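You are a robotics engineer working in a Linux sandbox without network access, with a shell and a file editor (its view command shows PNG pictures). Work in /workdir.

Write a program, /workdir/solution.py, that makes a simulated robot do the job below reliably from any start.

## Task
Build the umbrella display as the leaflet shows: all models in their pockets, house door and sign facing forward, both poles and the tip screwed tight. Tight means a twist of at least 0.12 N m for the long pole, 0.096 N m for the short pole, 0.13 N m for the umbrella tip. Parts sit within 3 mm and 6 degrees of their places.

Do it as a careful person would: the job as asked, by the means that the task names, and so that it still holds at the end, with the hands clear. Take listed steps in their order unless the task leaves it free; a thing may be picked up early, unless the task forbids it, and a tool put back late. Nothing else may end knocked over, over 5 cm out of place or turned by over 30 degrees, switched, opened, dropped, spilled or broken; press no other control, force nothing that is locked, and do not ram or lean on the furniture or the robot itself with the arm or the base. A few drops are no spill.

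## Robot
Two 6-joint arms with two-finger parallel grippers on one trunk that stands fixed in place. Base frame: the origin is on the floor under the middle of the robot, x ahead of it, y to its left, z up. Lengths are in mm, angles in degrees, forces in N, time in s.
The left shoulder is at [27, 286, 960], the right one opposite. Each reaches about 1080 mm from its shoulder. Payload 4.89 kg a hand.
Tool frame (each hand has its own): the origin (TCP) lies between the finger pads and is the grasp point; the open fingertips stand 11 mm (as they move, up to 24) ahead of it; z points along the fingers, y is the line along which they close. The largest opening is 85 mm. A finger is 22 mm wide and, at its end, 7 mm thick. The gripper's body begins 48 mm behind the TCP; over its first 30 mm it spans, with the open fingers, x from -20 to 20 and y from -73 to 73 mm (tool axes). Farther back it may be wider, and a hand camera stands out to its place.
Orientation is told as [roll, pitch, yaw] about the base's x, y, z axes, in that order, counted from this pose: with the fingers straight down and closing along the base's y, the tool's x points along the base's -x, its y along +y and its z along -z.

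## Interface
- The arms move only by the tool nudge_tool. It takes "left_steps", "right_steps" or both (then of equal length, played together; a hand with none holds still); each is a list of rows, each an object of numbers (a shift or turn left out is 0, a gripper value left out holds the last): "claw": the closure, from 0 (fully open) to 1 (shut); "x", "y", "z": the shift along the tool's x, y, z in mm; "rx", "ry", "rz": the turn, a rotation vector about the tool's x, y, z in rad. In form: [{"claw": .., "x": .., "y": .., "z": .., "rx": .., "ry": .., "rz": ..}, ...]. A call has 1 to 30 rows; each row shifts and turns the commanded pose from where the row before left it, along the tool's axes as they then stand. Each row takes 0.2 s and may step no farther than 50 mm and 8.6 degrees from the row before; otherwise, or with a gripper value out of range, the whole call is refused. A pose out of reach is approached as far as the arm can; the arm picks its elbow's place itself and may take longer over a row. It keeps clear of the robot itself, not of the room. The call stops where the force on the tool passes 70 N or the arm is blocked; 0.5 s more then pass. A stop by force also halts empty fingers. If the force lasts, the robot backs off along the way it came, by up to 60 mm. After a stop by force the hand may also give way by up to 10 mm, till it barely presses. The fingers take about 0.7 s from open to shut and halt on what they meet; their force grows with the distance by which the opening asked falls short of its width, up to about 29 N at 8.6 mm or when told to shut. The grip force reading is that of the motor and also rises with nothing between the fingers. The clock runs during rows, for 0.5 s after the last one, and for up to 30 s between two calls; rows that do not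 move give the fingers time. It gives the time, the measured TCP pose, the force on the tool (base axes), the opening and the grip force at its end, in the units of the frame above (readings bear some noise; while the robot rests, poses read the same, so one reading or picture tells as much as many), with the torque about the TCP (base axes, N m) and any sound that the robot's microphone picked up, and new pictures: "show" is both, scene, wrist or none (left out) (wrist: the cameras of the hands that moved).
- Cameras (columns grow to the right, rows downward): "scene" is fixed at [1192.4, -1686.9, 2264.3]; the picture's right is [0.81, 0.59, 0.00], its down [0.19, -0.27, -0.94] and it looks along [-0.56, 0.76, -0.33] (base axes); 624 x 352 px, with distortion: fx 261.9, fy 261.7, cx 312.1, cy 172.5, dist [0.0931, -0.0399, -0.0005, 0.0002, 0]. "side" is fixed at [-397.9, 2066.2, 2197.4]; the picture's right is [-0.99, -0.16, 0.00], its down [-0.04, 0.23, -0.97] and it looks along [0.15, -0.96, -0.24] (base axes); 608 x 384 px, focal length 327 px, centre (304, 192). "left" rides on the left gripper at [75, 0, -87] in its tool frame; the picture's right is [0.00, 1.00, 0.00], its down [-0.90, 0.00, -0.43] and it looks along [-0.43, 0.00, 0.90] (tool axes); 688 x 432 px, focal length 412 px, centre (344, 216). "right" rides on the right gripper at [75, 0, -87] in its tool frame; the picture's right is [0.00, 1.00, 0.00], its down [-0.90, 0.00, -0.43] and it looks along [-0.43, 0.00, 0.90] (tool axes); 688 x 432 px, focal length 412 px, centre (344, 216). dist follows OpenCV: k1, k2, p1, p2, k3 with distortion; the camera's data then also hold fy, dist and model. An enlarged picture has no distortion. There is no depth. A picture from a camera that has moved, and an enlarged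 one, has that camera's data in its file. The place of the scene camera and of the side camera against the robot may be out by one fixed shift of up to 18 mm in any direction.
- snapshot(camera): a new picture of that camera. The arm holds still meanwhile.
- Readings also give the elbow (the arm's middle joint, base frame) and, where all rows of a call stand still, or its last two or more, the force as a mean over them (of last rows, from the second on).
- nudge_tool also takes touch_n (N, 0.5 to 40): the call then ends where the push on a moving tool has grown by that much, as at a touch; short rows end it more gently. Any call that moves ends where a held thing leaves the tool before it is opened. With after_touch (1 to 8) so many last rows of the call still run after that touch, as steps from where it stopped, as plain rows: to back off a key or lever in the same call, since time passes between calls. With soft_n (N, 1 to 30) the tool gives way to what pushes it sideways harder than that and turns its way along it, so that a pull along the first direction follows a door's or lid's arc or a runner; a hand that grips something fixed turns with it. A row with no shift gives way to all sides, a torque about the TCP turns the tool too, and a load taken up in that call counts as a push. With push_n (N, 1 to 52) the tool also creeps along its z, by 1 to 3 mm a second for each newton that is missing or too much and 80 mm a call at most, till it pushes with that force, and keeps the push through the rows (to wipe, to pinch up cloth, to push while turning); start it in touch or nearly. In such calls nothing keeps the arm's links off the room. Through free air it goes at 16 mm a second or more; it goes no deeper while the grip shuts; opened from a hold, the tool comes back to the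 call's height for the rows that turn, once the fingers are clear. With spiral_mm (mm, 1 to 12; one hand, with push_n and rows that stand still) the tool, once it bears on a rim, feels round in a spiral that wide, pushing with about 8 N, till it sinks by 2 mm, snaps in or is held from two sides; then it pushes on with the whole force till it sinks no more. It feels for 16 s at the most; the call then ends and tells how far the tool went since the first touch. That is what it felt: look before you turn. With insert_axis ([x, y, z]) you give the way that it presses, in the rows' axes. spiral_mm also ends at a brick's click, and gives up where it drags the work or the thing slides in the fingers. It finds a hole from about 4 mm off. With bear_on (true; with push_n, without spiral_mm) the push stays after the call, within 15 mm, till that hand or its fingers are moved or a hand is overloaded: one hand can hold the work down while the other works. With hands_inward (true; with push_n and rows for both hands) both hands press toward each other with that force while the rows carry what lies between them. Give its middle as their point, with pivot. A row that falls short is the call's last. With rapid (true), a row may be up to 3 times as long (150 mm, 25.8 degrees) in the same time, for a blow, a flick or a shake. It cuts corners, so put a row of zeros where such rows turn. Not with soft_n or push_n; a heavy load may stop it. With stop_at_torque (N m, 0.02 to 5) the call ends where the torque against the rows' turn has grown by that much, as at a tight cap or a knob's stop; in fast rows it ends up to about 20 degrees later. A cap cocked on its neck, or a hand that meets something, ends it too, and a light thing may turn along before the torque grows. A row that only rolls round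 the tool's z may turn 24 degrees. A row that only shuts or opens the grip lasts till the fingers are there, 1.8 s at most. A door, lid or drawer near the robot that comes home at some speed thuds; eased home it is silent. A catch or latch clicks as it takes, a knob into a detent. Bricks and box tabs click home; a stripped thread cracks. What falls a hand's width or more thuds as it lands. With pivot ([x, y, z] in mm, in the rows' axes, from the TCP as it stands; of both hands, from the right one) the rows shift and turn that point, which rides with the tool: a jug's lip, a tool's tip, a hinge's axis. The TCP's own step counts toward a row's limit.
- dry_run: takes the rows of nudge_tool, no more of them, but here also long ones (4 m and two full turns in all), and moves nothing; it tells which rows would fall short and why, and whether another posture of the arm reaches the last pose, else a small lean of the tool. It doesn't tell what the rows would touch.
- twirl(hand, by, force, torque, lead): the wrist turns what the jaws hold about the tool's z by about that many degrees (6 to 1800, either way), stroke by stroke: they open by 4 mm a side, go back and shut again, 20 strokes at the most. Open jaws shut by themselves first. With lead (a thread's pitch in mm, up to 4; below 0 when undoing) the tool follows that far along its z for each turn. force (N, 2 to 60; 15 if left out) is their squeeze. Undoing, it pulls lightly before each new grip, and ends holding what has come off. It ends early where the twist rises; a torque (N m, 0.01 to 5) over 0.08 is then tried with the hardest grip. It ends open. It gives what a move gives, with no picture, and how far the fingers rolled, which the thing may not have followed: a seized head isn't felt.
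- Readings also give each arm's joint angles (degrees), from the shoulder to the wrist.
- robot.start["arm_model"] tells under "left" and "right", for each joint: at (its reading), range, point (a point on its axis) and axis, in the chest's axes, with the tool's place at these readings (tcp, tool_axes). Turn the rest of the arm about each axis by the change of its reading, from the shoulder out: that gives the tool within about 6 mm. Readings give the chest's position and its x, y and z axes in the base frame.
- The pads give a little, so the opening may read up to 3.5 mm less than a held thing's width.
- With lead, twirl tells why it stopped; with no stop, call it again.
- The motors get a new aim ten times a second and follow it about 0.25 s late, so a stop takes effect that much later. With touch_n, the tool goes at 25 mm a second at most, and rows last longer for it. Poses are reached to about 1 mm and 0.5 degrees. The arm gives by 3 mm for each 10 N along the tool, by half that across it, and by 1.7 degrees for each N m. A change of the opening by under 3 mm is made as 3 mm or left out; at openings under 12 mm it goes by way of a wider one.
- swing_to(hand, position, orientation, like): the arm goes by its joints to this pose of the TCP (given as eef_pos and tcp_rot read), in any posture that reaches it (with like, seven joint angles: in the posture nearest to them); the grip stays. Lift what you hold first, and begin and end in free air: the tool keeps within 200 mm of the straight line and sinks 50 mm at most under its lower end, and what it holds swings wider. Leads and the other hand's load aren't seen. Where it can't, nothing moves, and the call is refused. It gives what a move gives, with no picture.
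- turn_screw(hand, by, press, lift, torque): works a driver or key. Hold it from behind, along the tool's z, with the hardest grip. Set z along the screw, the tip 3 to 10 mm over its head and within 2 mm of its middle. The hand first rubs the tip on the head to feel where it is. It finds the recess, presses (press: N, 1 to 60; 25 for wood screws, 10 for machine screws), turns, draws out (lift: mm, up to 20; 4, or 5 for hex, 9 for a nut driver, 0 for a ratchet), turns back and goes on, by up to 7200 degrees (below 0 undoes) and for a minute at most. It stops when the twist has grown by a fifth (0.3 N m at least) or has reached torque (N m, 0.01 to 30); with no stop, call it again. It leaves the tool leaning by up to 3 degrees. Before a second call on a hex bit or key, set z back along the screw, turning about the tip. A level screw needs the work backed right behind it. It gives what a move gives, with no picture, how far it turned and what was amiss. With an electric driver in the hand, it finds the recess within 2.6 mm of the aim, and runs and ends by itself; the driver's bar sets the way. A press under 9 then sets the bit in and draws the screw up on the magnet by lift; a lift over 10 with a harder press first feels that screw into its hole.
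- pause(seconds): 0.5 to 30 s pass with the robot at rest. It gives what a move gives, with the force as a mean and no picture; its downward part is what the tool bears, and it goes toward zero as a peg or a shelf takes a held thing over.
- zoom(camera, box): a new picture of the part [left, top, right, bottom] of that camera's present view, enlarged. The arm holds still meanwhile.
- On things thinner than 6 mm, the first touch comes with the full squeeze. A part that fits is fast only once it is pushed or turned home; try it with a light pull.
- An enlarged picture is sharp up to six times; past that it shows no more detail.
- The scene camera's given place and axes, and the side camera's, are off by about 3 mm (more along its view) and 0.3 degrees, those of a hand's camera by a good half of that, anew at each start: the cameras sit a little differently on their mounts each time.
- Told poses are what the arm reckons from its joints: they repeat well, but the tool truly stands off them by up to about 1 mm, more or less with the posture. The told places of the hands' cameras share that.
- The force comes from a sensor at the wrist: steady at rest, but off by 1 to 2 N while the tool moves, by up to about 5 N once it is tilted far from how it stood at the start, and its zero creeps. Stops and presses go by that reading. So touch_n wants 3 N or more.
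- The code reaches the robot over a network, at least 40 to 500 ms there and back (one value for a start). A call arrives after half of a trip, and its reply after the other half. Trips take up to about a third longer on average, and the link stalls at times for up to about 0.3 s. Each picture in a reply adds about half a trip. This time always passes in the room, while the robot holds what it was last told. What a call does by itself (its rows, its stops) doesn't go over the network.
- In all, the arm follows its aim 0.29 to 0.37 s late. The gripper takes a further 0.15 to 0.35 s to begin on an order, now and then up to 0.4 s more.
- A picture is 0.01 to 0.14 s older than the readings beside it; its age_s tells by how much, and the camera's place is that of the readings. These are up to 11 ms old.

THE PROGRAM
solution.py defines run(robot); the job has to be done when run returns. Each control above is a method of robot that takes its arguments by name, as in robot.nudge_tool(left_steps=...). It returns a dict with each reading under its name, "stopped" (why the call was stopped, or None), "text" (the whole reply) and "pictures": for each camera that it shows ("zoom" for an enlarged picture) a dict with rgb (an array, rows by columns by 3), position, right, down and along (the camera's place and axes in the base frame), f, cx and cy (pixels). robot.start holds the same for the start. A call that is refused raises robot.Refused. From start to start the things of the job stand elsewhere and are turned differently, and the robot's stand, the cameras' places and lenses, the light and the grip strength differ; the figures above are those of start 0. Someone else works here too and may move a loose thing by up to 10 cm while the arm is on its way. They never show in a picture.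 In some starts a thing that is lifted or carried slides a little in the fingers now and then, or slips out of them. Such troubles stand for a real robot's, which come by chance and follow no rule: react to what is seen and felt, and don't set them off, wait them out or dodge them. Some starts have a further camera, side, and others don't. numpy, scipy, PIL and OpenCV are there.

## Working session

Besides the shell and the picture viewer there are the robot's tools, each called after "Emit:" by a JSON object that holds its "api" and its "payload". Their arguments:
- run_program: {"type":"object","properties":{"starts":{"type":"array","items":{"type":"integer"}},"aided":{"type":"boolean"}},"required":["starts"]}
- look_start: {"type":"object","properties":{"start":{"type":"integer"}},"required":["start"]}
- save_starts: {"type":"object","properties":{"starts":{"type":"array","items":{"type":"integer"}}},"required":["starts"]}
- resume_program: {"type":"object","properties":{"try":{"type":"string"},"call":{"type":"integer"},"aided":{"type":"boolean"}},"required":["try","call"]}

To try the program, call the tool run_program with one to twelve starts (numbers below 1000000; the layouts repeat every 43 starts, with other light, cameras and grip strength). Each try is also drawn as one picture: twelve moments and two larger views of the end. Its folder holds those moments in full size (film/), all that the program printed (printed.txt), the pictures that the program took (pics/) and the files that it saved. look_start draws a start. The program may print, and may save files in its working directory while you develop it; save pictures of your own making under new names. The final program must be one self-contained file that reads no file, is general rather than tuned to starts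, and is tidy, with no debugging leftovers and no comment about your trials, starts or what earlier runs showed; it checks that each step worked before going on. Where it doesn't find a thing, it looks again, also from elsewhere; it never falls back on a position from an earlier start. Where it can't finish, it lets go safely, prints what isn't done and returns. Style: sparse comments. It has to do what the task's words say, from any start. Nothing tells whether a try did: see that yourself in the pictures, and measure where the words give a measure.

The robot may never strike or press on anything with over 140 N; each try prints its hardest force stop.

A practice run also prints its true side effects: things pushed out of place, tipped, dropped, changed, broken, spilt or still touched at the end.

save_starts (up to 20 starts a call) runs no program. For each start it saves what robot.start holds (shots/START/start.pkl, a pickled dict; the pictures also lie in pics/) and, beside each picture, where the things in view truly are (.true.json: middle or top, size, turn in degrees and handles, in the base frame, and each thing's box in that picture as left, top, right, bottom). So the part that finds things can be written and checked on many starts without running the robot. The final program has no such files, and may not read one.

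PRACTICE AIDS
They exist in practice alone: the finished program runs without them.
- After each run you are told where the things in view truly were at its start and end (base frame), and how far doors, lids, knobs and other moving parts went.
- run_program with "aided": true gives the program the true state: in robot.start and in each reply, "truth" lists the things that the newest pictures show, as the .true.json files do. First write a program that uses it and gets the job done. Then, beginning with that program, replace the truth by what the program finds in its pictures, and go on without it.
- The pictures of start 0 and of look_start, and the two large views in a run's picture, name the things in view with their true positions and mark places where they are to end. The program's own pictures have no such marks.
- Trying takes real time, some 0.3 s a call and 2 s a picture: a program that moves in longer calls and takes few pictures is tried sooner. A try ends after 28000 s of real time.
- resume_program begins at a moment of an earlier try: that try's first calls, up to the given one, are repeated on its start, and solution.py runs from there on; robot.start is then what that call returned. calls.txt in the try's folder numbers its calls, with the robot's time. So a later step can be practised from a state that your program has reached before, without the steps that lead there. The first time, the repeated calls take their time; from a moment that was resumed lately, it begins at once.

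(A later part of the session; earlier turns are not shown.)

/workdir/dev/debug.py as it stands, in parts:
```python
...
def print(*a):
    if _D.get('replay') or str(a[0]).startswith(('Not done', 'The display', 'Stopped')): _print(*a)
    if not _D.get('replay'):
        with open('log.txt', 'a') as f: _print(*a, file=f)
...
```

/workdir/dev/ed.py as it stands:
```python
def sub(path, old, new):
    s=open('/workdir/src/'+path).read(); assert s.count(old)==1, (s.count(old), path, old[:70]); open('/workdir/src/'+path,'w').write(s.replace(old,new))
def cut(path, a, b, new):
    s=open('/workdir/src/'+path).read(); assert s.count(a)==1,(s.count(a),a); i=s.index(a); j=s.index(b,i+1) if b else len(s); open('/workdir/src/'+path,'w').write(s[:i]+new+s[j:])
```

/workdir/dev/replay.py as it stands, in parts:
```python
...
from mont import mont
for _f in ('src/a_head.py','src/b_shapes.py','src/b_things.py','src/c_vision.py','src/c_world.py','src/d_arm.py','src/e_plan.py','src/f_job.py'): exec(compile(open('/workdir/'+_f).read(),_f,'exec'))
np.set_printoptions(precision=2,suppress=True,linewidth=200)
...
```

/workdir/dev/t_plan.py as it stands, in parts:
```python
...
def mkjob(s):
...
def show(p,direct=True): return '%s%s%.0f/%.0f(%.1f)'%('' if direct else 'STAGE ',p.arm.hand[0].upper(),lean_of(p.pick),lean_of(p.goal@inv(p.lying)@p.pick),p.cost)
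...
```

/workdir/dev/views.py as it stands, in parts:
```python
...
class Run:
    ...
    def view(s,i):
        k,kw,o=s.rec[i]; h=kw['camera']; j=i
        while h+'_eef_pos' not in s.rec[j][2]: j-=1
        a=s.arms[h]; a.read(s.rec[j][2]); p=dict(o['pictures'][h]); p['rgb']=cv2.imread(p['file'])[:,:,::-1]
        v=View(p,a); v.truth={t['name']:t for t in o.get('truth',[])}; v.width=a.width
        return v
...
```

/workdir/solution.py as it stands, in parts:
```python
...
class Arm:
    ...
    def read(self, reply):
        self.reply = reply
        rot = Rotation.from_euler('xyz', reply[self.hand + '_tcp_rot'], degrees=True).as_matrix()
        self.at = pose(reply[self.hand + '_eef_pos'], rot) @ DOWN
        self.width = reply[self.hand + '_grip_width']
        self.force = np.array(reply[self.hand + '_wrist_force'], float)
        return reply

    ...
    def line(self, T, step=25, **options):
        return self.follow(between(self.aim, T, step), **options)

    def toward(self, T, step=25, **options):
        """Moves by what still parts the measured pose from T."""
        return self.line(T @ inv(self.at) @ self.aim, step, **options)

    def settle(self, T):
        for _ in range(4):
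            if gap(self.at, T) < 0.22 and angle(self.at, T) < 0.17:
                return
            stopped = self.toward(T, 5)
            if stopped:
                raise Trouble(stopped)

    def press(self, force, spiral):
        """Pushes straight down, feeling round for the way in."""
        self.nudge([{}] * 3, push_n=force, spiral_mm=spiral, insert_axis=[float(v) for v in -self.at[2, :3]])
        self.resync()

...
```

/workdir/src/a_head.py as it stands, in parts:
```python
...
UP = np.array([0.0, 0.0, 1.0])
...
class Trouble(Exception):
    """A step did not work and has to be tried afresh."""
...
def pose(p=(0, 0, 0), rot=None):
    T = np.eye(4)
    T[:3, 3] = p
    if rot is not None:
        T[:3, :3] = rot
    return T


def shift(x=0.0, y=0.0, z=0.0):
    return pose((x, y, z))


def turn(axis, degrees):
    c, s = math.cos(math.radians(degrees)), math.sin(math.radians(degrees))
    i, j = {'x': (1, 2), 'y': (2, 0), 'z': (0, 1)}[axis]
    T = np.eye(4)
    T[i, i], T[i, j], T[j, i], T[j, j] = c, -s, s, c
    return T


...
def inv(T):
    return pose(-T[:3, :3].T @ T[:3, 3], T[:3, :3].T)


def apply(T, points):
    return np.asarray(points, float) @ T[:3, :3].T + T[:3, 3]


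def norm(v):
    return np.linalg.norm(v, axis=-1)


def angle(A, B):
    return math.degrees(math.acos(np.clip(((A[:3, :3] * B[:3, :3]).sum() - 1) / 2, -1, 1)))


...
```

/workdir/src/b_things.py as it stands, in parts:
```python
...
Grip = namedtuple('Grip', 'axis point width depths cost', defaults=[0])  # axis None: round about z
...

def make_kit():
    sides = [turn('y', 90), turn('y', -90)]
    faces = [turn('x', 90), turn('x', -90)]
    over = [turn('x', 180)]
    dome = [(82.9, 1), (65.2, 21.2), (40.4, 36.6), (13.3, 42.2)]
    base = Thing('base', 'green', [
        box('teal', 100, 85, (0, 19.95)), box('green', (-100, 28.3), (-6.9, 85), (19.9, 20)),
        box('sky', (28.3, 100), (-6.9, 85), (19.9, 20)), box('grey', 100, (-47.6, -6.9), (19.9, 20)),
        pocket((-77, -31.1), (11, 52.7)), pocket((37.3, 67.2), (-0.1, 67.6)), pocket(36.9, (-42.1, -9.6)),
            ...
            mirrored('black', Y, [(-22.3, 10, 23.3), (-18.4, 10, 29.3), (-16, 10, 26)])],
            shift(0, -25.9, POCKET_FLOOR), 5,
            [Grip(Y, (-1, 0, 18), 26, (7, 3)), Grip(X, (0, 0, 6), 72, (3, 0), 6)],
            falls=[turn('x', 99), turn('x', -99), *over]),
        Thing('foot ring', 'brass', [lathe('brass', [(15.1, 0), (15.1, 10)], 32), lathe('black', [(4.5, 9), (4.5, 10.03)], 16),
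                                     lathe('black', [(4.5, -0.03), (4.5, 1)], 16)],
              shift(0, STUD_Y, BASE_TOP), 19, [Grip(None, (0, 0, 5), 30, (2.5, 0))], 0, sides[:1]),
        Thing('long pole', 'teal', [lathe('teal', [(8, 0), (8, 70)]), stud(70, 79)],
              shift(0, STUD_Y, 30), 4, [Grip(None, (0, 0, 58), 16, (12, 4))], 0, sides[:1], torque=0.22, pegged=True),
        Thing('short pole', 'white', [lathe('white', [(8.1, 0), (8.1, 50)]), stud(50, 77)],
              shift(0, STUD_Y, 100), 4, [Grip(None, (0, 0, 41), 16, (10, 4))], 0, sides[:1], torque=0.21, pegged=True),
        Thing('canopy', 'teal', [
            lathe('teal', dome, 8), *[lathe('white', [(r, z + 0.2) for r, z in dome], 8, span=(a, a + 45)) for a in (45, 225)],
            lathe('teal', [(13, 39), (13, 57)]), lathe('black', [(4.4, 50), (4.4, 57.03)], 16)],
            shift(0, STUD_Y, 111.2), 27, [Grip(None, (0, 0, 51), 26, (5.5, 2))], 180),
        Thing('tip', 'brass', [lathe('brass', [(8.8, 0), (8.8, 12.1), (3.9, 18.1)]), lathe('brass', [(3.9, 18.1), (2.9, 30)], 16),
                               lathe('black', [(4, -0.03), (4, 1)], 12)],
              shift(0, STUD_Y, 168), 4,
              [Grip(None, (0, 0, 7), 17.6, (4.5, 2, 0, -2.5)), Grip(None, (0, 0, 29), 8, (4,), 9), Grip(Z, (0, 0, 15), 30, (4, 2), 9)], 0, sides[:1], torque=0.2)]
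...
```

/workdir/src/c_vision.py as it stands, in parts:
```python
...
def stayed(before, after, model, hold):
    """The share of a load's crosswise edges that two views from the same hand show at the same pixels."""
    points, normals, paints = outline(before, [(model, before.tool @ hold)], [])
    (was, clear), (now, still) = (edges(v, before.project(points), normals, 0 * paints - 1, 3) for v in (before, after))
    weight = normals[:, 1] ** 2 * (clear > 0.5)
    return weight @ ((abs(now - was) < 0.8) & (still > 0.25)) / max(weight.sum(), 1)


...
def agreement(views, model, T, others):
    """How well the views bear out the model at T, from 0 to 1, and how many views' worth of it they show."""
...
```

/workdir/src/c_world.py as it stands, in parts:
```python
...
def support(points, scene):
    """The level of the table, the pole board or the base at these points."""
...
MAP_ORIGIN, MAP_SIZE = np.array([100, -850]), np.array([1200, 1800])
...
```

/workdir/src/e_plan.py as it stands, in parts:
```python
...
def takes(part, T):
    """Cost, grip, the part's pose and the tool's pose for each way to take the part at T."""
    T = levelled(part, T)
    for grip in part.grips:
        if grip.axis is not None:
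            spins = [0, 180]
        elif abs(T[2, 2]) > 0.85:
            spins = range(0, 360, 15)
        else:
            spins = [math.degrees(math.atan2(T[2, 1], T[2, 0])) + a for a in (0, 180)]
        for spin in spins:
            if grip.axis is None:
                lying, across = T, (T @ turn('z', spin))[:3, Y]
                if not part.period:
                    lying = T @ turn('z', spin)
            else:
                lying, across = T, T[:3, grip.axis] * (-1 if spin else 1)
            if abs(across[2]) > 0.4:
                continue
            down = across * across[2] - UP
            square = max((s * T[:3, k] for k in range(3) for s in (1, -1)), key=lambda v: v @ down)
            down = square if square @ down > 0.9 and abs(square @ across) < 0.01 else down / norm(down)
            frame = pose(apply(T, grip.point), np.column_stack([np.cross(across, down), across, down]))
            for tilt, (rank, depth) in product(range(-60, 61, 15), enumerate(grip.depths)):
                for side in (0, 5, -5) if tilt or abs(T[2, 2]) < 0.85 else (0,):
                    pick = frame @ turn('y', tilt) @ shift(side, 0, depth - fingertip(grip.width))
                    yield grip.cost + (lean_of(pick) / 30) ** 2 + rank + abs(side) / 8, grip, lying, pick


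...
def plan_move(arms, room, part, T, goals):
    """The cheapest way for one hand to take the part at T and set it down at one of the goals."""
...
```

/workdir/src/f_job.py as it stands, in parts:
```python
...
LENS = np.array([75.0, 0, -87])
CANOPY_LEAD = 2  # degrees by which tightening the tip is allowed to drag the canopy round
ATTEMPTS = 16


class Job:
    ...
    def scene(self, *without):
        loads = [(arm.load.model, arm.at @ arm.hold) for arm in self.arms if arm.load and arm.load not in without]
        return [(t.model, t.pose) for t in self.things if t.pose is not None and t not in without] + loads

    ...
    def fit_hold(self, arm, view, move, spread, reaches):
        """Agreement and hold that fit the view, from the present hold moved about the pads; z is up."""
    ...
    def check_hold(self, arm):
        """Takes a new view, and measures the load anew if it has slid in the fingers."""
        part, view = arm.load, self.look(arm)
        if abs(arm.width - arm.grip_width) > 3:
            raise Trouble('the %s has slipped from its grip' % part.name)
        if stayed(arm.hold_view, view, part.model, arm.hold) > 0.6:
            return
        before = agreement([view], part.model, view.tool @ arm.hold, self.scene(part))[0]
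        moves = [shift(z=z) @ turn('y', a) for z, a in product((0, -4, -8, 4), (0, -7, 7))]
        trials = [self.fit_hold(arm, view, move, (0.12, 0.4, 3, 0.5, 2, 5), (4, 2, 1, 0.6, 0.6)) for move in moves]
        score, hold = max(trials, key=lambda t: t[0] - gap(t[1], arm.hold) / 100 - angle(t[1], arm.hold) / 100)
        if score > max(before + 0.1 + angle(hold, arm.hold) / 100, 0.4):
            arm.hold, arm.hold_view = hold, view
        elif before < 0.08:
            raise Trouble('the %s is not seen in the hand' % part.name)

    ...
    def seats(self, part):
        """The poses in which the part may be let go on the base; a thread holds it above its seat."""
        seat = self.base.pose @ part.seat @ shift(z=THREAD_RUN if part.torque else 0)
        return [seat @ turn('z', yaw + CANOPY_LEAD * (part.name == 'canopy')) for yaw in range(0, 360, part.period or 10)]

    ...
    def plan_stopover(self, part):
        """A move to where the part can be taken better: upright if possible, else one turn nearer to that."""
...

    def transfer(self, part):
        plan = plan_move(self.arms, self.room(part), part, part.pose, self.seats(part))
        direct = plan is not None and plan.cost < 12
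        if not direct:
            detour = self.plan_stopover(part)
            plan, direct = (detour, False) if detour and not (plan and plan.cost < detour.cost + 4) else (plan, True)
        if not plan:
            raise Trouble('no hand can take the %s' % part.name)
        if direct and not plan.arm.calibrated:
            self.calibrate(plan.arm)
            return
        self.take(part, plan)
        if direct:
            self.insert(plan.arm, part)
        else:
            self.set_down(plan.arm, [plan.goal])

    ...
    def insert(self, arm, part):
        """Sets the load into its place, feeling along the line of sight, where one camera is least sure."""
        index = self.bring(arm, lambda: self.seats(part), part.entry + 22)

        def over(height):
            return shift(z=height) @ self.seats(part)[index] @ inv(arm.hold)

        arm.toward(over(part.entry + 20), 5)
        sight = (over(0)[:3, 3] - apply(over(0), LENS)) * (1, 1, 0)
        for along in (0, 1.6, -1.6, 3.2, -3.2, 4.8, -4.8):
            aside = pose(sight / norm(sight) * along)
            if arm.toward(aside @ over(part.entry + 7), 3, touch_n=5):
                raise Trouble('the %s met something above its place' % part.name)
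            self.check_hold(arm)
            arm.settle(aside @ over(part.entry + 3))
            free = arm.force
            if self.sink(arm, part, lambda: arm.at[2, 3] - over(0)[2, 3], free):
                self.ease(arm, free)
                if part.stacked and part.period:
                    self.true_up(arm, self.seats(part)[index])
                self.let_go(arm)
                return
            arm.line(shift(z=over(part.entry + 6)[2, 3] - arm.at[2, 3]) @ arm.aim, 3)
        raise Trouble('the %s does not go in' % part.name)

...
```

View /workdir/pics/m.png

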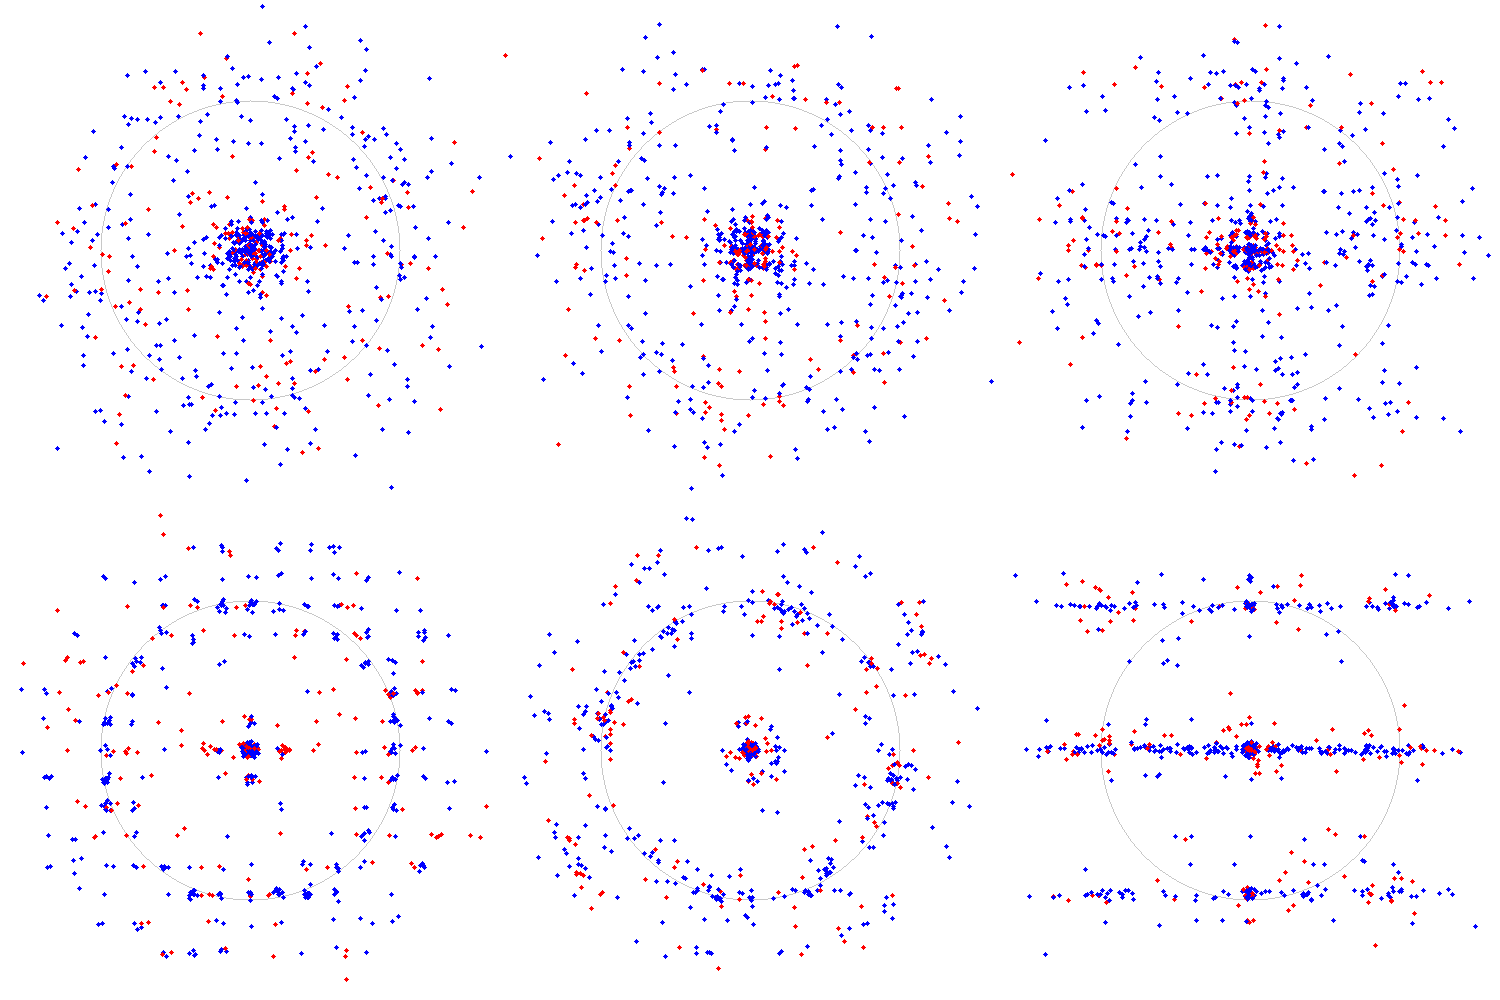

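```bash
cd /workdir; cat src/c_world.py; cat src/b_shapes.py; cat dev/ed.py
```

```text
# ---------------------------------------------------------------- finding things

GOOD = 0.45  # agreement at which a thing counts as seen
RESTING, LEANING = (6, 6, 0.8, 0.5, 0.5, 12), (6, 6, 5, 12, 12, 12)


def blobs(thing, view, others):
    """Middles of the patches in the thing's main paint that nothing known accounts for."""
    grid = np.dstack(np.meshgrid(np.arange(1.5, view.size[0], 4), np.arange(1.5, view.size[1], 4)))
    _, paint, owner = view.cast(grid.reshape(-1, 2), others)
    taken = ((paint == thing.key) | (paint == PAINT_NAMES.index('white')) | (owner == len(others))).reshape(grid.shape[:2])
    mask = view.paints[thing.key] > 0.5
    if PAINT_NAMES[thing.key] == 'white':
        grey = np.clip(view.colour[..., 2] * 110, 0, 255).astype(np.uint8)
        mask &= grey > 1.12 * cv2.medianBlur(grey, 71)
    mask &= cv2.resize(cv2.dilate(taken.astype(np.uint8), np.ones((2, 2))), view.size, interpolation=cv2.INTER_NEAREST) == 0
    _, _, stats, middles = cv2.connectedComponentsWithStats(cv2.morphologyEx(mask.astype(np.uint8), cv2.MORPH_OPEN, np.ones((3, 3))))
    found = []
    for area, middle in zip(stats[1:, 4], middles[1:]):
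        spot = view.on_level(middle, TABLE + 15)
        share = area / (thing.model.radius * view.scale(spot)) ** 2
        if 0.07 < share < 12 and 150 < spot[0] < 1200 and abs(spot[1]) < 800:
            found.append((-min(share, 1), tuple(middle)))
    return [np.array(middle) for _, middle in sorted(found)[:8]]


def support(points, scene):
    """The level of the table, the pole board or the base at these points."""
    level = np.full(np.shape(points)[:-1], TABLE)
    for model, T in scene:
        slab = model.solids[0].corners
        if len(slab) == 8 and slab[:, 2].max() <= BASE_TOP and slab[:, 0].max() > 70:
            over = np.all(abs(apply(inv(T), points)[..., :2]) < slab[:, :2].max(0) - 3, axis=-1)
            level[over] = TABLE + round(slab[:, 2].max())
    return level[()]


def guesses(thing, view, middle, others, rests, cells=30, slack=5):
    """Scored poses of the thing round a patch, by sliding its silhouettes over the picture."""
    levels = {TABLE} | {support(view.on_level(middle, TABLE + z), others) for z in (15, 30, 45)}
    step = 2.4 * norm(thing.model.corners - thing.anchor).max() * view.scale(view.on_level(middle, TABLE + 25)) / cells
    n = cells + 2 * slack
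    grid = middle + (np.dstack(np.meshgrid(np.arange(n), np.arange(n))) - (n - 1) / 2) * step
    known = view.inside(grid) & (view.cast(grid.reshape(-1, 2), [])[2] < 0).reshape(n, n)
    paints = sorted({s.paint for s in thing.model.solids})
    layers = np.where(known, [view.paints[p][view.index(grid)] for p in paints] + [view.contrast[view.index(grid)]], 0.25)
    patches = sliding_window_view(layers.astype(np.float32), (cells, cells), (1, 2)).transpose(1, 2, 0, 3, 4)
    patches = patches.reshape((2 * slack + 1) ** 2, -1)
    rays = view.rays(grid[slack:-slack, slack:-slack].reshape(-1, 2))
    scored = []
    for level, rest in product(levels, rests):
        for yaw in thing.headings(rest, 15):
            T = turn('z', yaw) @ rest
            anchor = apply(T, thing.anchor)
            T = pose(view.on_level(middle, level + anchor[2]) - anchor) @ T
            paint = cast(view.lens[:3, 3], rays, [(thing.model, T)])[1].reshape(cells, cells)
            own = np.array([paint == p for p in paints], np.float32)
            roots = np.sqrt(own.sum((1, 2)))
            body = (paint >= 0).astype(np.uint8)
            rim = cv2.dilate(body, np.ones((3, 3))) - body
            weights = own / (np.maximum(roots, 1) * max(roots.sum(), 1))[:, None, None]
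            weights[paints.index(thing.key)] -= 0.6 * rim / max(rim.sum(), 1) * (PAINT_NAMES[thing.key] != 'white')
            edge = body - cv2.erode(body, np.ones((3, 3))) + rim
            score = patches @ np.concatenate([weights.ravel(), 0.5 * edge.ravel() / max(edge.sum(), 1)]).astype(np.float32)
            offset = np.array(divmod(score.argmax(), 2 * slack + 1))[::-1] - slack
            T = pose(view.on_level(middle + offset * step, level + anchor[2]) - apply(T, thing.anchor)) @ T
            scored.append((score.max() - 0.15 * (support(apply(T, thing.model.centre), others) != level), T))
    return scored


def facing(thing, T, views, others):
    """Square millimetres of picture that speak for T rather than T turned half round, less those against."""
    vote = 0
    for view in views:
        pixels, step = window(view, thing.model, T, 90)
        pixels = pixels[view.inside(pixels)]
        (_, a, first), (_, b, second) = (view.cast(pixels, [(thing.model, U)] + others) for U in (T, T @ turn('z', 180)))
        differ = (first == 0) & (second == 0) & (a != b)
        cells = view.index(pixels[differ])
        like = view.paints[(a[differ], *cells)].astype(float) - view.paints[(b[differ], *cells)]
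        vote += like.sum() * (step / view.scale(T[:3, 3])) ** 2
    return vote


def levelled(thing, T):
    """T with a slight lean from a resting pose taken out."""
    up = T[:3, :3] @ max((R[2, :3] for R in thing.rests), key=lambda v: v @ T[2, :3])
    if not thing.period and abs(T[2, 2]) < 0.5:
        up = UP - T[:3, 2] * T[2, 2]
    if up[2] < math.cos(math.radians(3)):
        return T
    centre = pose(apply(T, thing.model.centre))
    return centre @ twist(np.r_[0, 0, 0, np.cross(up, UP)]) @ inv(centre) @ T


def refine(thing, T, views, others, spread=RESTING):
    """The pose near T that fits best, and its agreement."""
    centre = apply(T, thing.model.centre)
    views = [v for v in views if v.inside(v.project(centre), -thing.model.radius * v.scale(centre) / 2)]
    if not views:
        return 0, T
    start = levelled(thing, T)
    T = align(views, [(thing.model, start)], others, pose(centre), spread, (6, 3, 1.5, 0.8, 0.6)) @ start
    if not thing.period:
        T = T @ turn('z', -heading(inv(start) @ T))
    if thing.two_faced and facing(thing, T, views, others) < -5:
        T = T @ turn('z', 180)
    score, shown = agreement(views, thing.model, T, others)
    corners = apply(T, thing.model.corners)
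    sunk = (support(corners, others) - corners[:, 2]).max() > 7.5
    return score * min(1, shown / 0.5) * (not sunk), T


def search(thing, views, others, hints=(), fallen=False):
    """The best agreement and pose of the thing anywhere in the views."""
    rests = thing.rests if fallen else thing.rests[:1]
    scored = [g for view in views for middle in blobs(thing, view, others) for g in guesses(thing, view, middle, others, rests)]
    tries = []
    for _, T in sorted(scored, key=lambda g: -g[0]):
        if len(tries) < (10 if fallen else 6) and all(gap(T, U) > 12 or angle(T, U) > 25 for U in tries):
            tries.append(T)
    return max((refine(thing, T, views, others) for T in [*hints, *tries]), key=lambda r: r[0], default=(0, None))


def table_points(views, points, scene):
    """For each view: where it shows these points of the table top, and whether nothing known hides them."""
    for view in views:
        pixels = view.project(points)
        free = view.inside(pixels, 2)
        free[free] = view.cast(pixels[free], scene)[2] < 0
        yield view, pixels, free


def find_leaflet(views, base, scene):
    """The leaflet's front edge is the long straight line on the table behind the base."""
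    xs, ys = np.arange(-400, 401, 8), np.arange(70, 330)
    points = apply(base, np.dstack([*np.meshgrid(xs, ys), np.zeros((len(ys), len(xs)))]))
    total, count = np.zeros((2, len(ys) - 2, len(xs)), np.float32)
    for view, pixels, free in table_points(views, points, scene):
        grey = np.log(cv2.remap(view.colour.mean(2), pixels.astype(np.float32), None, cv2.INTER_LINEAR) + 0.05)
        free = cv2.erode(free.astype(np.uint8), np.ones((9, 3)))[1:-1]
        total += np.clip(grey[2:] - grey[:-2], -0.1, 0.1) * free
        count += free
    slope, lines = total / (count + 0.5), []
    for yaw in np.arange(-20, 20.1, 0.5):
        shear = np.array([[1, 0, 0], [8 * math.tan(math.radians(yaw)), 1, -400 * math.tan(math.radians(yaw))]])
        sheared = cv2.warpAffine(slope, shear, slope.shape[::-1], flags=cv2.INTER_LINEAR | cv2.WARP_INVERSE_MAP)
        strength = abs(cv2.blur(sheared, (53, 1)))[55:200, 30:-30]
        lines.append((strength.max(), yaw, strength))
    top, yaw, strength = max(lines, key=lambda line: line[0])
    row = np.flatnonzero(strength.max(1) > 0.6 * top)[0]
    x = xs[30 + strength.max(0).argmax()]
    return base @ shift(x, ys[56 + row] + x * math.tan(math.radians(yaw))) @ turn('z', yaw)


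# ---------------------------------------------------------------- free room

MAP_ORIGIN, MAP_SIZE = np.array([100, -850]), np.array([1200, 1800])
MARGINS = (1, 2, 4, 7, 12, 25, 60)
CLUTTER_HEIGHT = 75


def find_clutter(views, scene):
    """Cells of the map where every view shows something coloured that is not part of the kit."""
    grid = np.dstack(np.meshgrid(*[np.arange(2.5, n, 5) for n in MAP_SIZE], indexing='ij')) + MAP_ORIGIN
    votes = np.zeros((2, *grid.shape[:2]))
    coloured = [PAINT_NAMES.index(p) for p in ('wood', 'red', 'orange', 'blue', 'black')]
    for view, pixels, free in table_points(views, np.dstack([grid, np.full(grid.shape[:2], TABLE)]), scene):
        free = cv2.erode(free.astype(np.uint8), np.ones((3, 3)))
        votes += [free * (view.paints[coloured].max(0)[view.index(pixels)] > 0.4), free]
    mask = cv2.morphologyEx((votes[0] > 0.6 * votes[1]).astype(np.uint8), cv2.MORPH_OPEN, np.ones((4, 4)))
    return cv2.resize(mask, MAP_SIZE[::-1], interpolation=cv2.INTER_NEAREST) > 0


class Room:
    """Heights of everything on the table, widened by each of the margins."""

    def __init__(self, scene, clutter):
        height = np.where(clutter, TABLE + CLUTTER_HEIGHT, TABLE).astype(np.float32)
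        for model, T in scene:
            corners = apply(T, model.corners)[:, :2] - MAP_ORIGIN
            low, high = (np.clip(c, 0, MAP_SIZE - 1).astype(int) for c in (corners.min(0), corners.max(0) + 2))
            cells = np.mgrid[low[0]:high[0], low[1]:high[1]].reshape(2, -1)
            eye = np.r_[T[:2, 3], 1e5]
            rays = np.column_stack([cells.T + MAP_ORIGIN, np.full(cells.shape[1], T[2, 3])]) - eye
            rays /= norm(rays)[:, None]
            top = eye[2] + rays[:, 2] * cast(eye, rays, [(model, T)])[0]
            height[tuple(cells)] = np.maximum(height[tuple(cells)], top)
        self.heights = {}
        for before, margin in zip((0, *MARGINS), MARGINS):
            shape = cv2.MORPH_ELLIPSE if margin < 20 else cv2.MORPH_RECT
            height = cv2.dilate(height, cv2.getStructuringElement(shape, (2 * (margin - before) + 1,) * 2))
            self.heights[margin] = height

    def above(self, points, margin, headroom):
        cells = np.clip(points[:, :2] - MAP_ORIGIN + 0.5, 0, MAP_SIZE - 1).astype(int)
        return bool((points[:, 2] > self.heights[margin][cells[:, 0], cells[:, 1]] + headroom).all())

    def clearance(self, points, headroom=1.4):
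        """The widest margin, up to 12, that the points keep on a vertical way in and out; 0 if none."""
        return max(takewhile(lambda margin: self.above(points, margin, headroom), MARGINS[:5]), default=0)


# ---------------------------------------------------------------- shapes

ANY = (-999, 999)
PAINTS = {  # ranges of hue, of saturation and of brightness against the table
    'teal': ((152, 195), (0.17, 9), (0.1, 9)), 'green': ((62, 108), (0.2, 9), (0.2, 9)),
    'sky': ((197, 214), (0.13, 9), (0.2, 9)), 'blue': ((215, 248), (0.2, 9), (0.15, 9)),
    'red': ((-12, 15), (0.35, 9), (0.2, 9)), 'orange': ((16, 29), (0.6, 9), (0.2, 9)),
    'wood': ((23, 35), (0.35, 0.63), (0.3, 9)), 'brass': ((33, 62), (0.5, 9), (0.15, 9)),
    'white': (ANY, (-9, 0.3), (0.68, 9)), 'grey': (ANY, (-9, 0.2), (-9, 0.95)),
    'steel': (ANY, (-9, 0.35), ANY), 'black': (ANY, ANY, (-9, 0.5))}
PAINT_NAMES = list(PAINTS)


class Solid:
    """A convex piece of one paint."""

    def __init__(self, paint, corners):
        self.paint, self.corners = PAINT_NAMES.index(paint), np.array(corners, float)
        hull = ConvexHull(self.corners)
        planes, face = np.unique(hull.equations.round(5) + 0.0, axis=0, return_inverse=True)
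        face = face.ravel()
        self.normals, self.offsets = planes[:, :3], planes[:, 3]
        self.centre = (self.corners.min(0) + self.corners.max(0)) / 2
        self.radius = norm(self.corners - self.centre).max()
        self.triangles = self.corners[hull.simplices]
        self.edges = [(*self.corners[np.delete(hull.simplices[i], k)], self.normals[face[i]], self.normals[face[j]])
                      for i, row in enumerate(hull.neighbors) for k, j in enumerate(row) if face[i] < face[j]]

    def meet(self, origin, rays):
        """Indices of the unit rays that hit, and their depths."""
        v = self.centre - origin
        near = np.flatnonzero(v @ v - (rays @ v) ** 2 < self.radius ** 2)
        slope = rays[near] @ self.normals.T
        slope[slope == 0] = 1e-12
        t = -(self.normals @ origin + self.offsets) / slope
        enter, leave = np.where(slope < 0, t, -np.inf).max(1), np.where(slope > 0, t, np.inf).min(1)
        hit = (enter < leave) & (enter > 0)
        return near[hit], enter[hit]

    def skin(self, spacing):
        points = []
        for a, b, c in self.triangles:
            n = math.ceil(max(norm(b - a), norm(c - a), norm(c - b)) / spacing)
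            i, j = np.nonzero(np.add.outer(np.arange(n + 1), np.arange(n + 1)) <= n)
            points.append(a + np.outer(i, b - a) / n + np.outer(j, c - a) / n)
        points = np.vstack(points)
        return points[np.unique(np.floor(points / spacing * 1.5), axis=0, return_index=True)[1]]


class Model:
    def __init__(self, *solids):
        self.solids = solids
        self.corners = np.vstack([s.corners for s in solids])
        self.edges = np.array([e for s in solids for e in s.edges])
        self.centre = (self.corners.min(0) + self.corners.max(0)) / 2
        self.radius = norm(self.corners - self.centre).max()


def box(paint, x, y, z):
    """Each span is a pair, or a half width about the middle."""
    return Solid(paint, list(product(*[s if isinstance(s, tuple) else (-s, s) for s in (x, y, z)])))


def mirrored(paint, axis, corners):
    corners = np.array(corners, float)
    return Solid(paint, np.vstack([corners, corners * (1 - 2 * np.eye(3)[axis])]))


def lathe(paint, profile, sides=24, at=(0, 0), span=(0, 360)):
    angles = np.radians(np.arange(span[0], min(span[1] + 1, span[0] + 360), 360 / sides))
    return Solid(paint, [(at[0] + r * math.cos(a), at[1] + r * math.sin(a), z) for r, z in profile for a in angles])


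def stud(foot, top, at=(0, 0)):
    return lathe('steel', [(3.9, foot), (3.9, top - 2), (3, top)], 12, at)


def cast(origin, rays, scene):
    """Depth, paint and owner of what each ray meets first among (model, pose) pairs."""
    depth, paint, owner = np.full(len(rays), np.inf), np.full(len(rays), -1), np.full(len(rays), -1)
    for k, (model, T) in enumerate(scene):
        o = apply(inv(T), origin)
        d = rays @ T[:3, :3]
        v = model.centre - o
        near = np.flatnonzero(v @ v - (d @ v) ** 2 < model.radius ** 2)
        d = d[near]
        for solid in model.solids if len(near) else ():
            i, t = solid.meet(o, d)
            i = near[i]
            first = t < depth[i]
            i = i[first]
            depth[i], paint[i], owner[i] = t[first], solid.paint, k
    return depth, paint, owner


def fingertip(width):
    """How far the fingertips stand ahead of the TCP."""
    return math.sqrt(57.5 ** 2 - (width / 2 - 5.7) ** 2) - 33


@lru_cache(None)
def fingers(width):
    h, tip = width / 2, fingertip(width)
    solids = [box('black', 20, 42, (-100, -48))]
    for s in (1, -1):
        solids += [box('black', 11, (s * h, s * (h + 7)), (tip - 37, tip)),
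                   box('black', 8, (s * (h + 7), s * (h + 13.5)), (tip - 40, tip - 6)),
                   mirrored('black', 0, [(x, s * y, z) for x, y, z in [
                       (14, h + 1, tip - 37), (14, h + 15, tip - 37), (14, h + 1, tip - 50), (14, h + 33, tip - 44),
                       (20, 10, -66), (14, 73, -66), (20, 10, -86), (14, 73, -86)]])]
    return Model(*solids)


@lru_cache(None)
def hand_points(width):
    body = [box('black', (30, 100), 19, (-135, -83)), box('black', (-55, -30), 20, (-120, -82)),
            lathe('black', [(40, -100), (40, -190)], 12)]
    fine = [s.skin(3) for s in fingers(width).solids[1:] if s.radius < 25]
    coarse = [s.skin(7) for s in (*fingers(width).solids, *body) if s.radius >= 25]
    return np.vstack(fine + coarse)
def sub(path, old, new):
    s=open('/workdir/src/'+path).read(); assert s.count(old)==1, (s.count(old), path, old[:70]); open('/workdir/src/'+path,'w').write(s.replace(old,new))
def cut(path, a, b, new):
    s=open('/workdir/src/'+path).read(); assert s.count(a)==1,(s.count(a),a); i=s.index(a); j=s.index(b,i+1) if b else len(s); open('/workdir/src/'+path,'w').write(s[:i]+new+s[j:])
```

```bash
cd /workdir; python - <<'E'
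exec(open('dev/ed.py').read())
cut('d_arm.py','    def settle(self, T):','    def press(','''    def settle(self, T, point=(0, 0, 0)):
        """Brings a point that rides with the tool as near to its place under T as the arm's coarse steps allow."""
        for tolerance in (0.3, 0.3, 0.4, 0.5, 0.6, 0.7):
            miss, turned = apply(T, point) - apply(self.at, point), angle(self.at, T) > 0.55
            if norm(miss[:2]) < tolerance and abs(miss[2]) < 0.7 and not turned:
                return
            stopped = self.toward(T, 5) if turned else self.line(pose(miss * (1 if norm(miss) > 2 else 0.7)) @ self.aim, 5)
            if stopped:
                raise Trouble(stopped)

''')
sub('f_job.py','''        if stayed(arm.hold_view, view, part.model, arm.hold) > 0.6:
            return
        before = agreement([view], part.model, view.tool @ arm.hold, self.scene(part))[0]
''','''        still = stayed(arm.hold_view, view, part.model, arm.hold) > 0.6
        before = agreement([view], part.model, view.tool @ arm.hold, self.scene(part))[0]
        score, hold = self.fit_hold(arm, view, np.eye(4), (0.03, 1, 0.03, 0.2, 0.03, 0.03), (2, 1.2, 0.6, 0.6))
        if score > before + 0.05:  # the fingers have play along their line of closing
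            arm.hold, before = hold, score
        if still:
            return
''')
sub('f_job.py','''        sight = (over(0)[:3, 3] - apply(over(0), LENS)) * (1, 1, 0)
        for along in (0, 1.6, -1.6, 3.2, -3.2, 4.8, -4.8):
            aside = pose(sight / norm(sight) * along)
''','''        sight = (apply(over(0), arm.hold[:3, 3]) - apply(over(0), LENS)) * (1, 1, 0)
        for along, across in PECKS:
            aside = pose((sight * along + np.cross(UP, sight) * across) / norm(sight))
''')
sub('f_job.py','arm.settle(aside @ over(part.entry + 3))','arm.settle(aside @ over(part.entry + 3), arm.hold[:3, 3])')
sub('f_job.py','ATTEMPTS = 16\n','ATTEMPTS = 16\nPECKS = [(0, 0), (1.6, 0), (-1.6, 0), (0, 1.4), (0, -1.4), (3.2, 0), (-3.2, 0), (4.8, 0), (-4.8, 0)]\n')
cut('f_job.py','    def transfer(self, part):','        if direct and not plan.arm.calibrated','''    def choose(self, part):
        """The next move for the part, and whether it leads straight to its place."""
        plan = plan_move(self.arms, self.room(part), part, part.pose, self.seats(part))
        if plan and plan.cost < 12:
            return plan, True
        detour = self.plan_stopover(part)
        if plan and not (detour and detour.cost + 4 <= plan.cost):
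            return plan, True
        if not detour:
            raise Trouble('no hand can take the %s' % part.name)
        return detour, False

    def transfer(self, part):
        plan, direct = self.choose(part)
''')
sub('b_things.py','[Grip(None, (0, 0, 58), 16, (12, 4))]','pole_grips(58, 12)')
sub('b_things.py','[Grip(None, (0, 0, 41), 16, (10, 4))]','pole_grips(41, 10)')
sub('b_things.py','def make_kit():','''def pole_grips(height, depth):
    return [Grip(None, (0, 0, height), 16, (depth, 5, 2, 0)),
            Grip(None, (0, 0, 0.6 * height), 16, (5, 2, 0), 4), Grip(None, (0, 0, 9), 16, (5, 2, 0), 6)]


def make_kit():''')
E
cat > dev/t_fall.py <<'E'
exec(open('dev/t_plan.py').read().split("if __name__")[0])
import sys
names=sys.argv[2:]; N=int(sys.argv[1]); rng=np.random.default_rng(1)
def sample(J,p,k):
    room=J.room(p); free=np.zeros(MAP_SIZE,np.uint8); cv2.fillConvexPoly(free,J.table_top,1)
    a,b=p.pose[:2,3],(J.base.pose@p.seat)[:2,3]
    while True:
        rest=p.rests[rng.integers(len(p.rests))]; yaw=rng.uniform(0,360); xy=a+(b-a)*rng.uniform(0,1)+rng.normal(0,40,2)
        def at(xy):
            m=apply(rest,p.model.centre); z=support(np.r_[xy,0],J.scene(p))
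            return shift(*xy,z)@turn('z',yaw)@shift(-m[0],-m[1])@rest
        def ok(T):
            P=apply(T,p.skin); c=(P[:,:2]-MAP_ORIGIN).astype(int)
            return free[tuple(c.T)].mean()>.5 and (P[:,2]>room.heights[1][tuple(c.T)]-0.3).all()
        if not ok(at(xy)): continue
        if k%2:
            d=rng.normal(size=2); d/=norm(d); z=at(xy)[2,3]
            for i in range(60):
                if not ok(at(xy+d)) or at(xy+d)[2,3]!=z: break
                xy=xy+d
        return at(xy)
res={}
for k in range(N):
    s=k%32; J=mkjob(s)
    if not J or any(p.pose is None for p in J.parts): continue
    for p in J.parts:
        if not names or p.name in names:
            p.pose=T0=sample(J,p,k); line=''; t0=time.time(); good=False
            for step in range(5):
                try: pl,direct=J.choose(p)
                except Trouble: line+='NONE'; break
                line+=show(pl,direct)+' '
                if direct: good=True; break
                p.pose=pl.goal
            res.setdefault(p.name,[]).append((good,step))
            if not good or step>1 or pl.cost>12: print(k,p.name,'GOOD' if good else 'BAD',apply(inv(J.base.pose)@T0,p.model.centre).round(),'up',T0[2,:3].round(1),'z',T0[:3,2].round(1),line,'%.0fs'%(time.time()-t0),flush=True)
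        p.pose=J.base.pose@p.seat
for n,r in res.items(): r=np.array(r); print(n,len(r),'ok',r[:,0].sum(),'steps',np.bincount(r[:,1]))
E
(timeout 560 python dev/t_fall.py 64 'long pole' 'short pole' > /tmp/f1.txt 2>&1 &) ; timeout 560 python dev/t_fall.py 64 tip 'foot ring' > /tmp/f2.txt 2>&1; sleep 5; cat /tmp/f1.txt /tmp/f2.txt
```

```text
4 long pole GOOD [246.  83.   8.] up [-1.  0.  0.] z [0.8 0.6 0. ] R15/75(14.5)  1s
37 long pole GOOD [129.  41.   8.] up [-1.  0.  0.] z [0.7 0.7 0. ] L30/60(12.0)  2s
45 short pole BAD [110.   1.   8.] up [-1.  0.  0.] z [1.  0.1 0. ] NONE 3s
46 short pole BAD [84. 31. 28.] up [-1.  0.  0.] z [-1.  -0.1  0. ] NONE 8s
52 long pole BAD [156.  60.   8.] up [-1.  0.  0.] z [-0.5 -0.8  0. ] NONE 9s
58 short pole BAD [112.  -4.   8.] up [-1.  0.  0.] z [-1.   0.2  0. ] NONE 7s
long pole 48 ok 47 steps [47  1]
short pole 48 ok 45 steps [47  1]
1 foot ring BAD [-43. -30.  35.] up [-1.  0.  0.] z [-0.1  1.   0. ] NONE 20s
2 foot ring BAD [ -96. -118.   15.] up [-1.  0.  0.] z [1.  0.2 0. ] NONE 19s
3 foot ring BAD [-97. -38.  35.] up [-1.  0.  0.] z [-0.4 -0.9  0. ] NONE 20s
4 foot ring BAD [-217.  -28.   15.] up [-1.  0.  0.] z [-0.4 -0.9  0. ] NONE 21s
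5 foot ring BAD [-97. -67.  35.] up [-1.  0.  0.] z [-0.2 -1.   0. ] NONE 19s
10 foot ring BAD [ -78. -138.   15.] up [-1.  0.  0.] z [-0.4  0.9  0. ] NONE 16s
12 foot ring BAD [-118.  -37.   15.] up [-1.  0.  0.] z [1.  0.1 0. ] NONE 1s
25 foot ring BAD [ 38. -93.  15.] up [-1.  0.  0.] z [ 1.  -0.1  0. ] NONE 1s
25 tip BAD [-62. -55.  29.] up [-1.  0.  0.] z [-0.8  0.6  0. ] NONE 3s
32 foot ring BAD [ 70. -22.  35.] up [-1.  0.  0.] z [ 0.3 -1.   0. ] NONE 16s
35 foot ring BAD [-205.  -43.   15.] up [-1.  0.  0.] z [-1. -0.  0.] NONE 2s
36 foot ring BAD [-282.    6.   15.] up [-1.  0.  0.] z [0.9 0.5 0. ] NONE 1s
37 foot ring BAD [24.  4. 35.] up [-1.  0.  0.] z [0.4 0.9 0. ] NONE 1s
45 foot ring BAD [ -89. -110.   15.] up [-1.  0.  0.] z [0.9 0.5 0. ] NONE 16s
46 foot ring BAD [20. 45. 35.] up [-1.  0.  0.] z [-0.7 -0.7  0. ] NONE 21s
49 foot ring BAD [ -34. -121.   15.] up [-1.  0.  0.] z [-0.8  0.6  0. ] NONE 18s
52 foot ring BAD [  89. -112.   15.] up [-1.  0.  0.] z [ 0.9 -0.5  0. ] NONE 16s
56 foot ring BAD [ 110. -105.   15.] up [-1.  0.  0.] z [-0.7 -0.7  0. ] NONE 15s
57 foot ring BAD [ 64. -54.  35.] up [-1.  0.  0.] z [-1.  -0.1  0. ] NONE 2s
57 tip GOOD [-64. -56.  35.] up [0. 0. 1.] z [0. 0. 1.] L30/30(17.2)  9s
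58 foot ring BAD [ 71. -19.  35.] up [-1.  0.  0.] z [ 0.8 -0.6  0. ] NONE 17s
59 foot ring BAD [ -52. -172.   15.] up [-1.  0.  0.] z [0.9 0.4 0. ] NONE 20s
60 foot ring BAD [-222. -105.   15.] up [-1.  0.  0.] z [0.2 1.  0. ] NONE 20s
62 foot ring BAD [ -75. -126.   15.] up [-1.  0.  0.] z [-0.6  0.8  0. ] NONE 18s
foot ring 48 ok 26 steps [48]
tip 48 ok 47 steps [38 10]
```

```bash
cd /workdir; python - <<'E'
exec(open('dev/ed.py').read())
sub('e_plan.py','for side in (0, 5, -5) if tilt','for side in (0, 4, -4, 8, -8) if tilt')
sub('e_plan.py','rank + abs(side) / 8,','rank + (side / 5) ** 2,')
E
(timeout 560 python dev/t_fall.py 40 'house' 'boat' 'foot ring' > /tmp/f1.txt 2>&1 &) ; timeout 560 python dev/t_fall.py 40 sign car > /tmp/f2.txt 2>&1; sleep 20; cat /tmp/f1.txt /tmp/f2.txt
```

```text
0 house BAD [-27.  70.  40.] up [ 0.   1.  -0.1] z [ 0.5  0.9 -0.1] NONE 4s
2 boat GOOD [267.  -5.  14.] up [ 0.  0. -1.] z [-0.  0. -1.] STAGE L30/46(10.0) STAGE R44/60(19.4) L0/0(0.3)  13s
2 foot ring BAD [-127.  -26.   15.] up [-1.  0.  0.] z [ 0.8 -0.7  0. ] NONE 2s
3 house BAD [157. 151.  20.] up [ 0.   1.  -0.1] z [ 0.7  0.7 -0.1] NONE 1s
4 boat GOOD [153. -98.  12.] up [ 1.   0.  -0.2] z [ 0.7 -0.7 -0.2] STAGE L1/1(8.0) STAGE R44/60(22.0) L0/0(0.1)  4s
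4 foot ring BAD [-116.    5.   15.] up [-1.  0.  0.] z [0.7 0.7 0. ] NONE 2s
5 house BAD [ 8.  1. 38.] up [-0.6  0.  -0.8] z [-0.2  0.6 -0.8] NONE 1s
7 house BAD [ 87. -15.  40.] up [ 0.  -1.  -0.1] z [-0.7 -0.7 -0.1] NONE 3s
7 boat GOOD [ 267. -161.   14.] up [ 0.  0. -1.] z [ 0. -0. -1.] STAGE L30/46(10.2) STAGE L44/60(17.9) L0/0(0.3)  16s
10 boat GOOD [156.  -9.  14.] up [ 0.  0. -1.] z [-0. -0. -1.] STAGE L30/46(10.2) STAGE R44/60(19.5) L0/0(0.2)  11s
11 boat BAD [  51. -123.   12.] up [ 1.   0.  -0.2] z [-0.2 -0.9 -0.2] NONE 3s
12 boat GOOD [ 110. -113.   14.] up [ 0.  0. -1.] z [ 0. -0. -1.] STAGE L30/46(9.9) STAGE R44/60(19.4) L0/0(0.3)  15s
12 foot ring GOOD [13. 24. 35.] up [-1.  0.  0.] z [ 0.2 -1.   0. ] R45/45(13.9)  2s
14 house BAD [ 43. -18.  40.] up [ 0.   1.  -0.1] z [-0.4  0.9 -0.1] NONE 3s
15 house BAD [ 177. -118.   21.] up [ 1.   0.  -0.1] z [ 1.   0.3 -0.1] NONE 2s
15 boat GOOD [132.   2.  12.] up [-1.   0.  -0.2] z [-0.3  0.9 -0.2] STAGE L1/1(6.2) STAGE L44/60(17.0) L0/0(0.4)  4s
18 boat GOOD [ 113. -163.   14.] up [ 0.  0. -1.] z [-0.  0. -1.] STAGE L30/46(10.6) STAGE L44/60(16.7) L0/0(0.2)  17s
20 house BAD [22. -0. 40.] up [ 0.  -1.  -0.1] z [ 1.  -0.1 -0.1] NONE 0s
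23 boat GOOD [161. -59.  12.] up [-1.   0.  -0.2] z [ 0.3  0.9 -0.2] STAGE L1/1(6.4) STAGE R44/60(19.7) L0/0(0.7)  3s
25 house BAD [-44. -28.  40.] up [ 0.   1.  -0.1] z [-0.9 -0.3 -0.1] NONE 4s
25 boat GOOD [15. 62. 32.] up [ 1.   0.  -0.2] z [ 0.9 -0.3 -0.2] STAGE L1/1(6.8) STAGE R44/60(19.6) L0/0(0.7)  2s
27 boat GOOD [  94. -124.   14.] up [ 0.  0. -1.] z [ 0.  0. -1.] STAGE L30/46(10.2) STAGE L44/60(17.0) L0/0(0.2)  15s
28 boat GOOD [ 75. -14.  32.] up [-1.   0.  -0.2] z [ 0.9 -0.3 -0.2] STAGE L1/1(6.0) STAGE R44/60(19.5) R0/0(1.9)  2s
30 house BAD [-104.  120.   20.] up [ 0.   1.  -0.1] z [-1.  -0.2 -0.1] NONE 3s
32 boat BAD [140. -45.  12.] up [-1.   0.  -0.2] z [ 0.9 -0.4 -0.2] NONE 1s
33 house BAD [  98. -111.   20.] up [ 0.  -1.  -0.1] z [-0.  -1.  -0.1] NONE 1s
33 foot ring BAD [ 45. -38.  35.] up [-1.  0.  0.] z [0.5 0.9 0. ] NONE 3s
34 house BAD [40. 13. 40.] up [ 0.   1.  -0.1] z [ 1.   0.2 -0.1] NONE 4s
35 house BAD [155.  79.  18.] up [ 0.6  0.  -0.8] z [-0.2  0.6 -0.8] NONE 2s
35 boat GOOD [ 97. -18.  34.] up [ 0.  0. -1.] z [ 0. -0. -1.] STAGE L45/31(10.7) STAGE L44/60(18.6) L0/0(0.5)  27s
36 house BAD [79. 74. 40.] up [ 0.   1.  -0.1] z [-1.   0.1 -0.1] NONE 3s
36 boat GOOD [ 101. -143.   12.] up [-1.   0.  -0.2] z [ 0.5  0.8 -0.2] STAGE L1/1(6.3) STAGE R44/60(22.0) L0/0(0.7)  3s
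2 car GOOD [  -6. -150.   15.] up [ 0.  0. -1.] z [-0.  0. -1.] STAGE L45/36(10.4) STAGE R39/60(18.8) L0/0(0.6)  11s
7 car GOOD [120. -30.  14.] up [ 0.   1.  -0.2] z [ 0.3  1.  -0.2] STAGE L6/6(7.1) STAGE R39/60(18.9) L0/0(0.8)  3s
12 car GOOD [ 91. -72.  35.] up [ 0.  0. -1.] z [ 0. -0. -1.] STAGE L45/36(10.7) STAGE R39/60(19.6) L0/0(0.7)  9s
13 car GOOD [ 76. -56.  35.] up [ 0.  0. -1.] z [-0.  0. -1.] STAGE L30/51(11.1) STAGE R39/60(18.9) L0/0(0.6)  9s
20 car GOOD [-16. -25.  35.] up [ 0.  0. -1.] z [ 0.  0. -1.] STAGE L45/36(12.1) STAGE R39/60(18.8) L0/0(0.8)  14s
23 car GOOD [  91. -213.   15.] up [ 0.  0. -1.] z [ 0. -0. -1.] STAGE L45/36(10.1) STAGE R39/60(18.9) L0/0(0.5)  8s
29 car BAD [136. -34.  14.] up [ 0.  -1.  -0.2] z [-1.   0.2 -0.2] NONE 2s
32 car GOOD [ -6. -40.  34.] up [ 0.   1.  -0.2] z [-1.   0.2 -0.2] STAGE L6/6(6.3) STAGE L39/60(16.6) L0/0(0.8)  3s
33 car GOOD [179. -58.  14.] up [ 0.  -1.  -0.2] z [ 1.   0.2 -0.2] STAGE L21/21(10.6) STAGE R39/60(18.9) L0/0(0.7)  3s
34 car BAD [   3. -116.   14.] up [ 0.  -1.  -0.2] z [-0.1 -1.  -0.2] NONE 2s
35 car GOOD [ 47. -21.  34.] up [ 0.   1.  -0.2] z [-0.9 -0.5 -0.2] STAGE L6/6(6.5) STAGE R39/60(19.7) L0/0(0.7)  3s
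36 sign GOOD [ -8. -74.  39.] up [ 0.  0. -1.] z [-0. -0. -1.] STAGE L30/60(7.1) STAGE R45/45(7.9) L0/0(0.4)  15s
37 car GOOD [154. -36.  15.] up [ 0.  0. -1.] z [-0. -0. -1.] STAGE L45/36(10.5) STAGE R39/60(18.9) L0/0(0.7)  9s
sign 31 ok 31 steps [18 12  1]
car 31 ok 29 steps [14  7 10]
```

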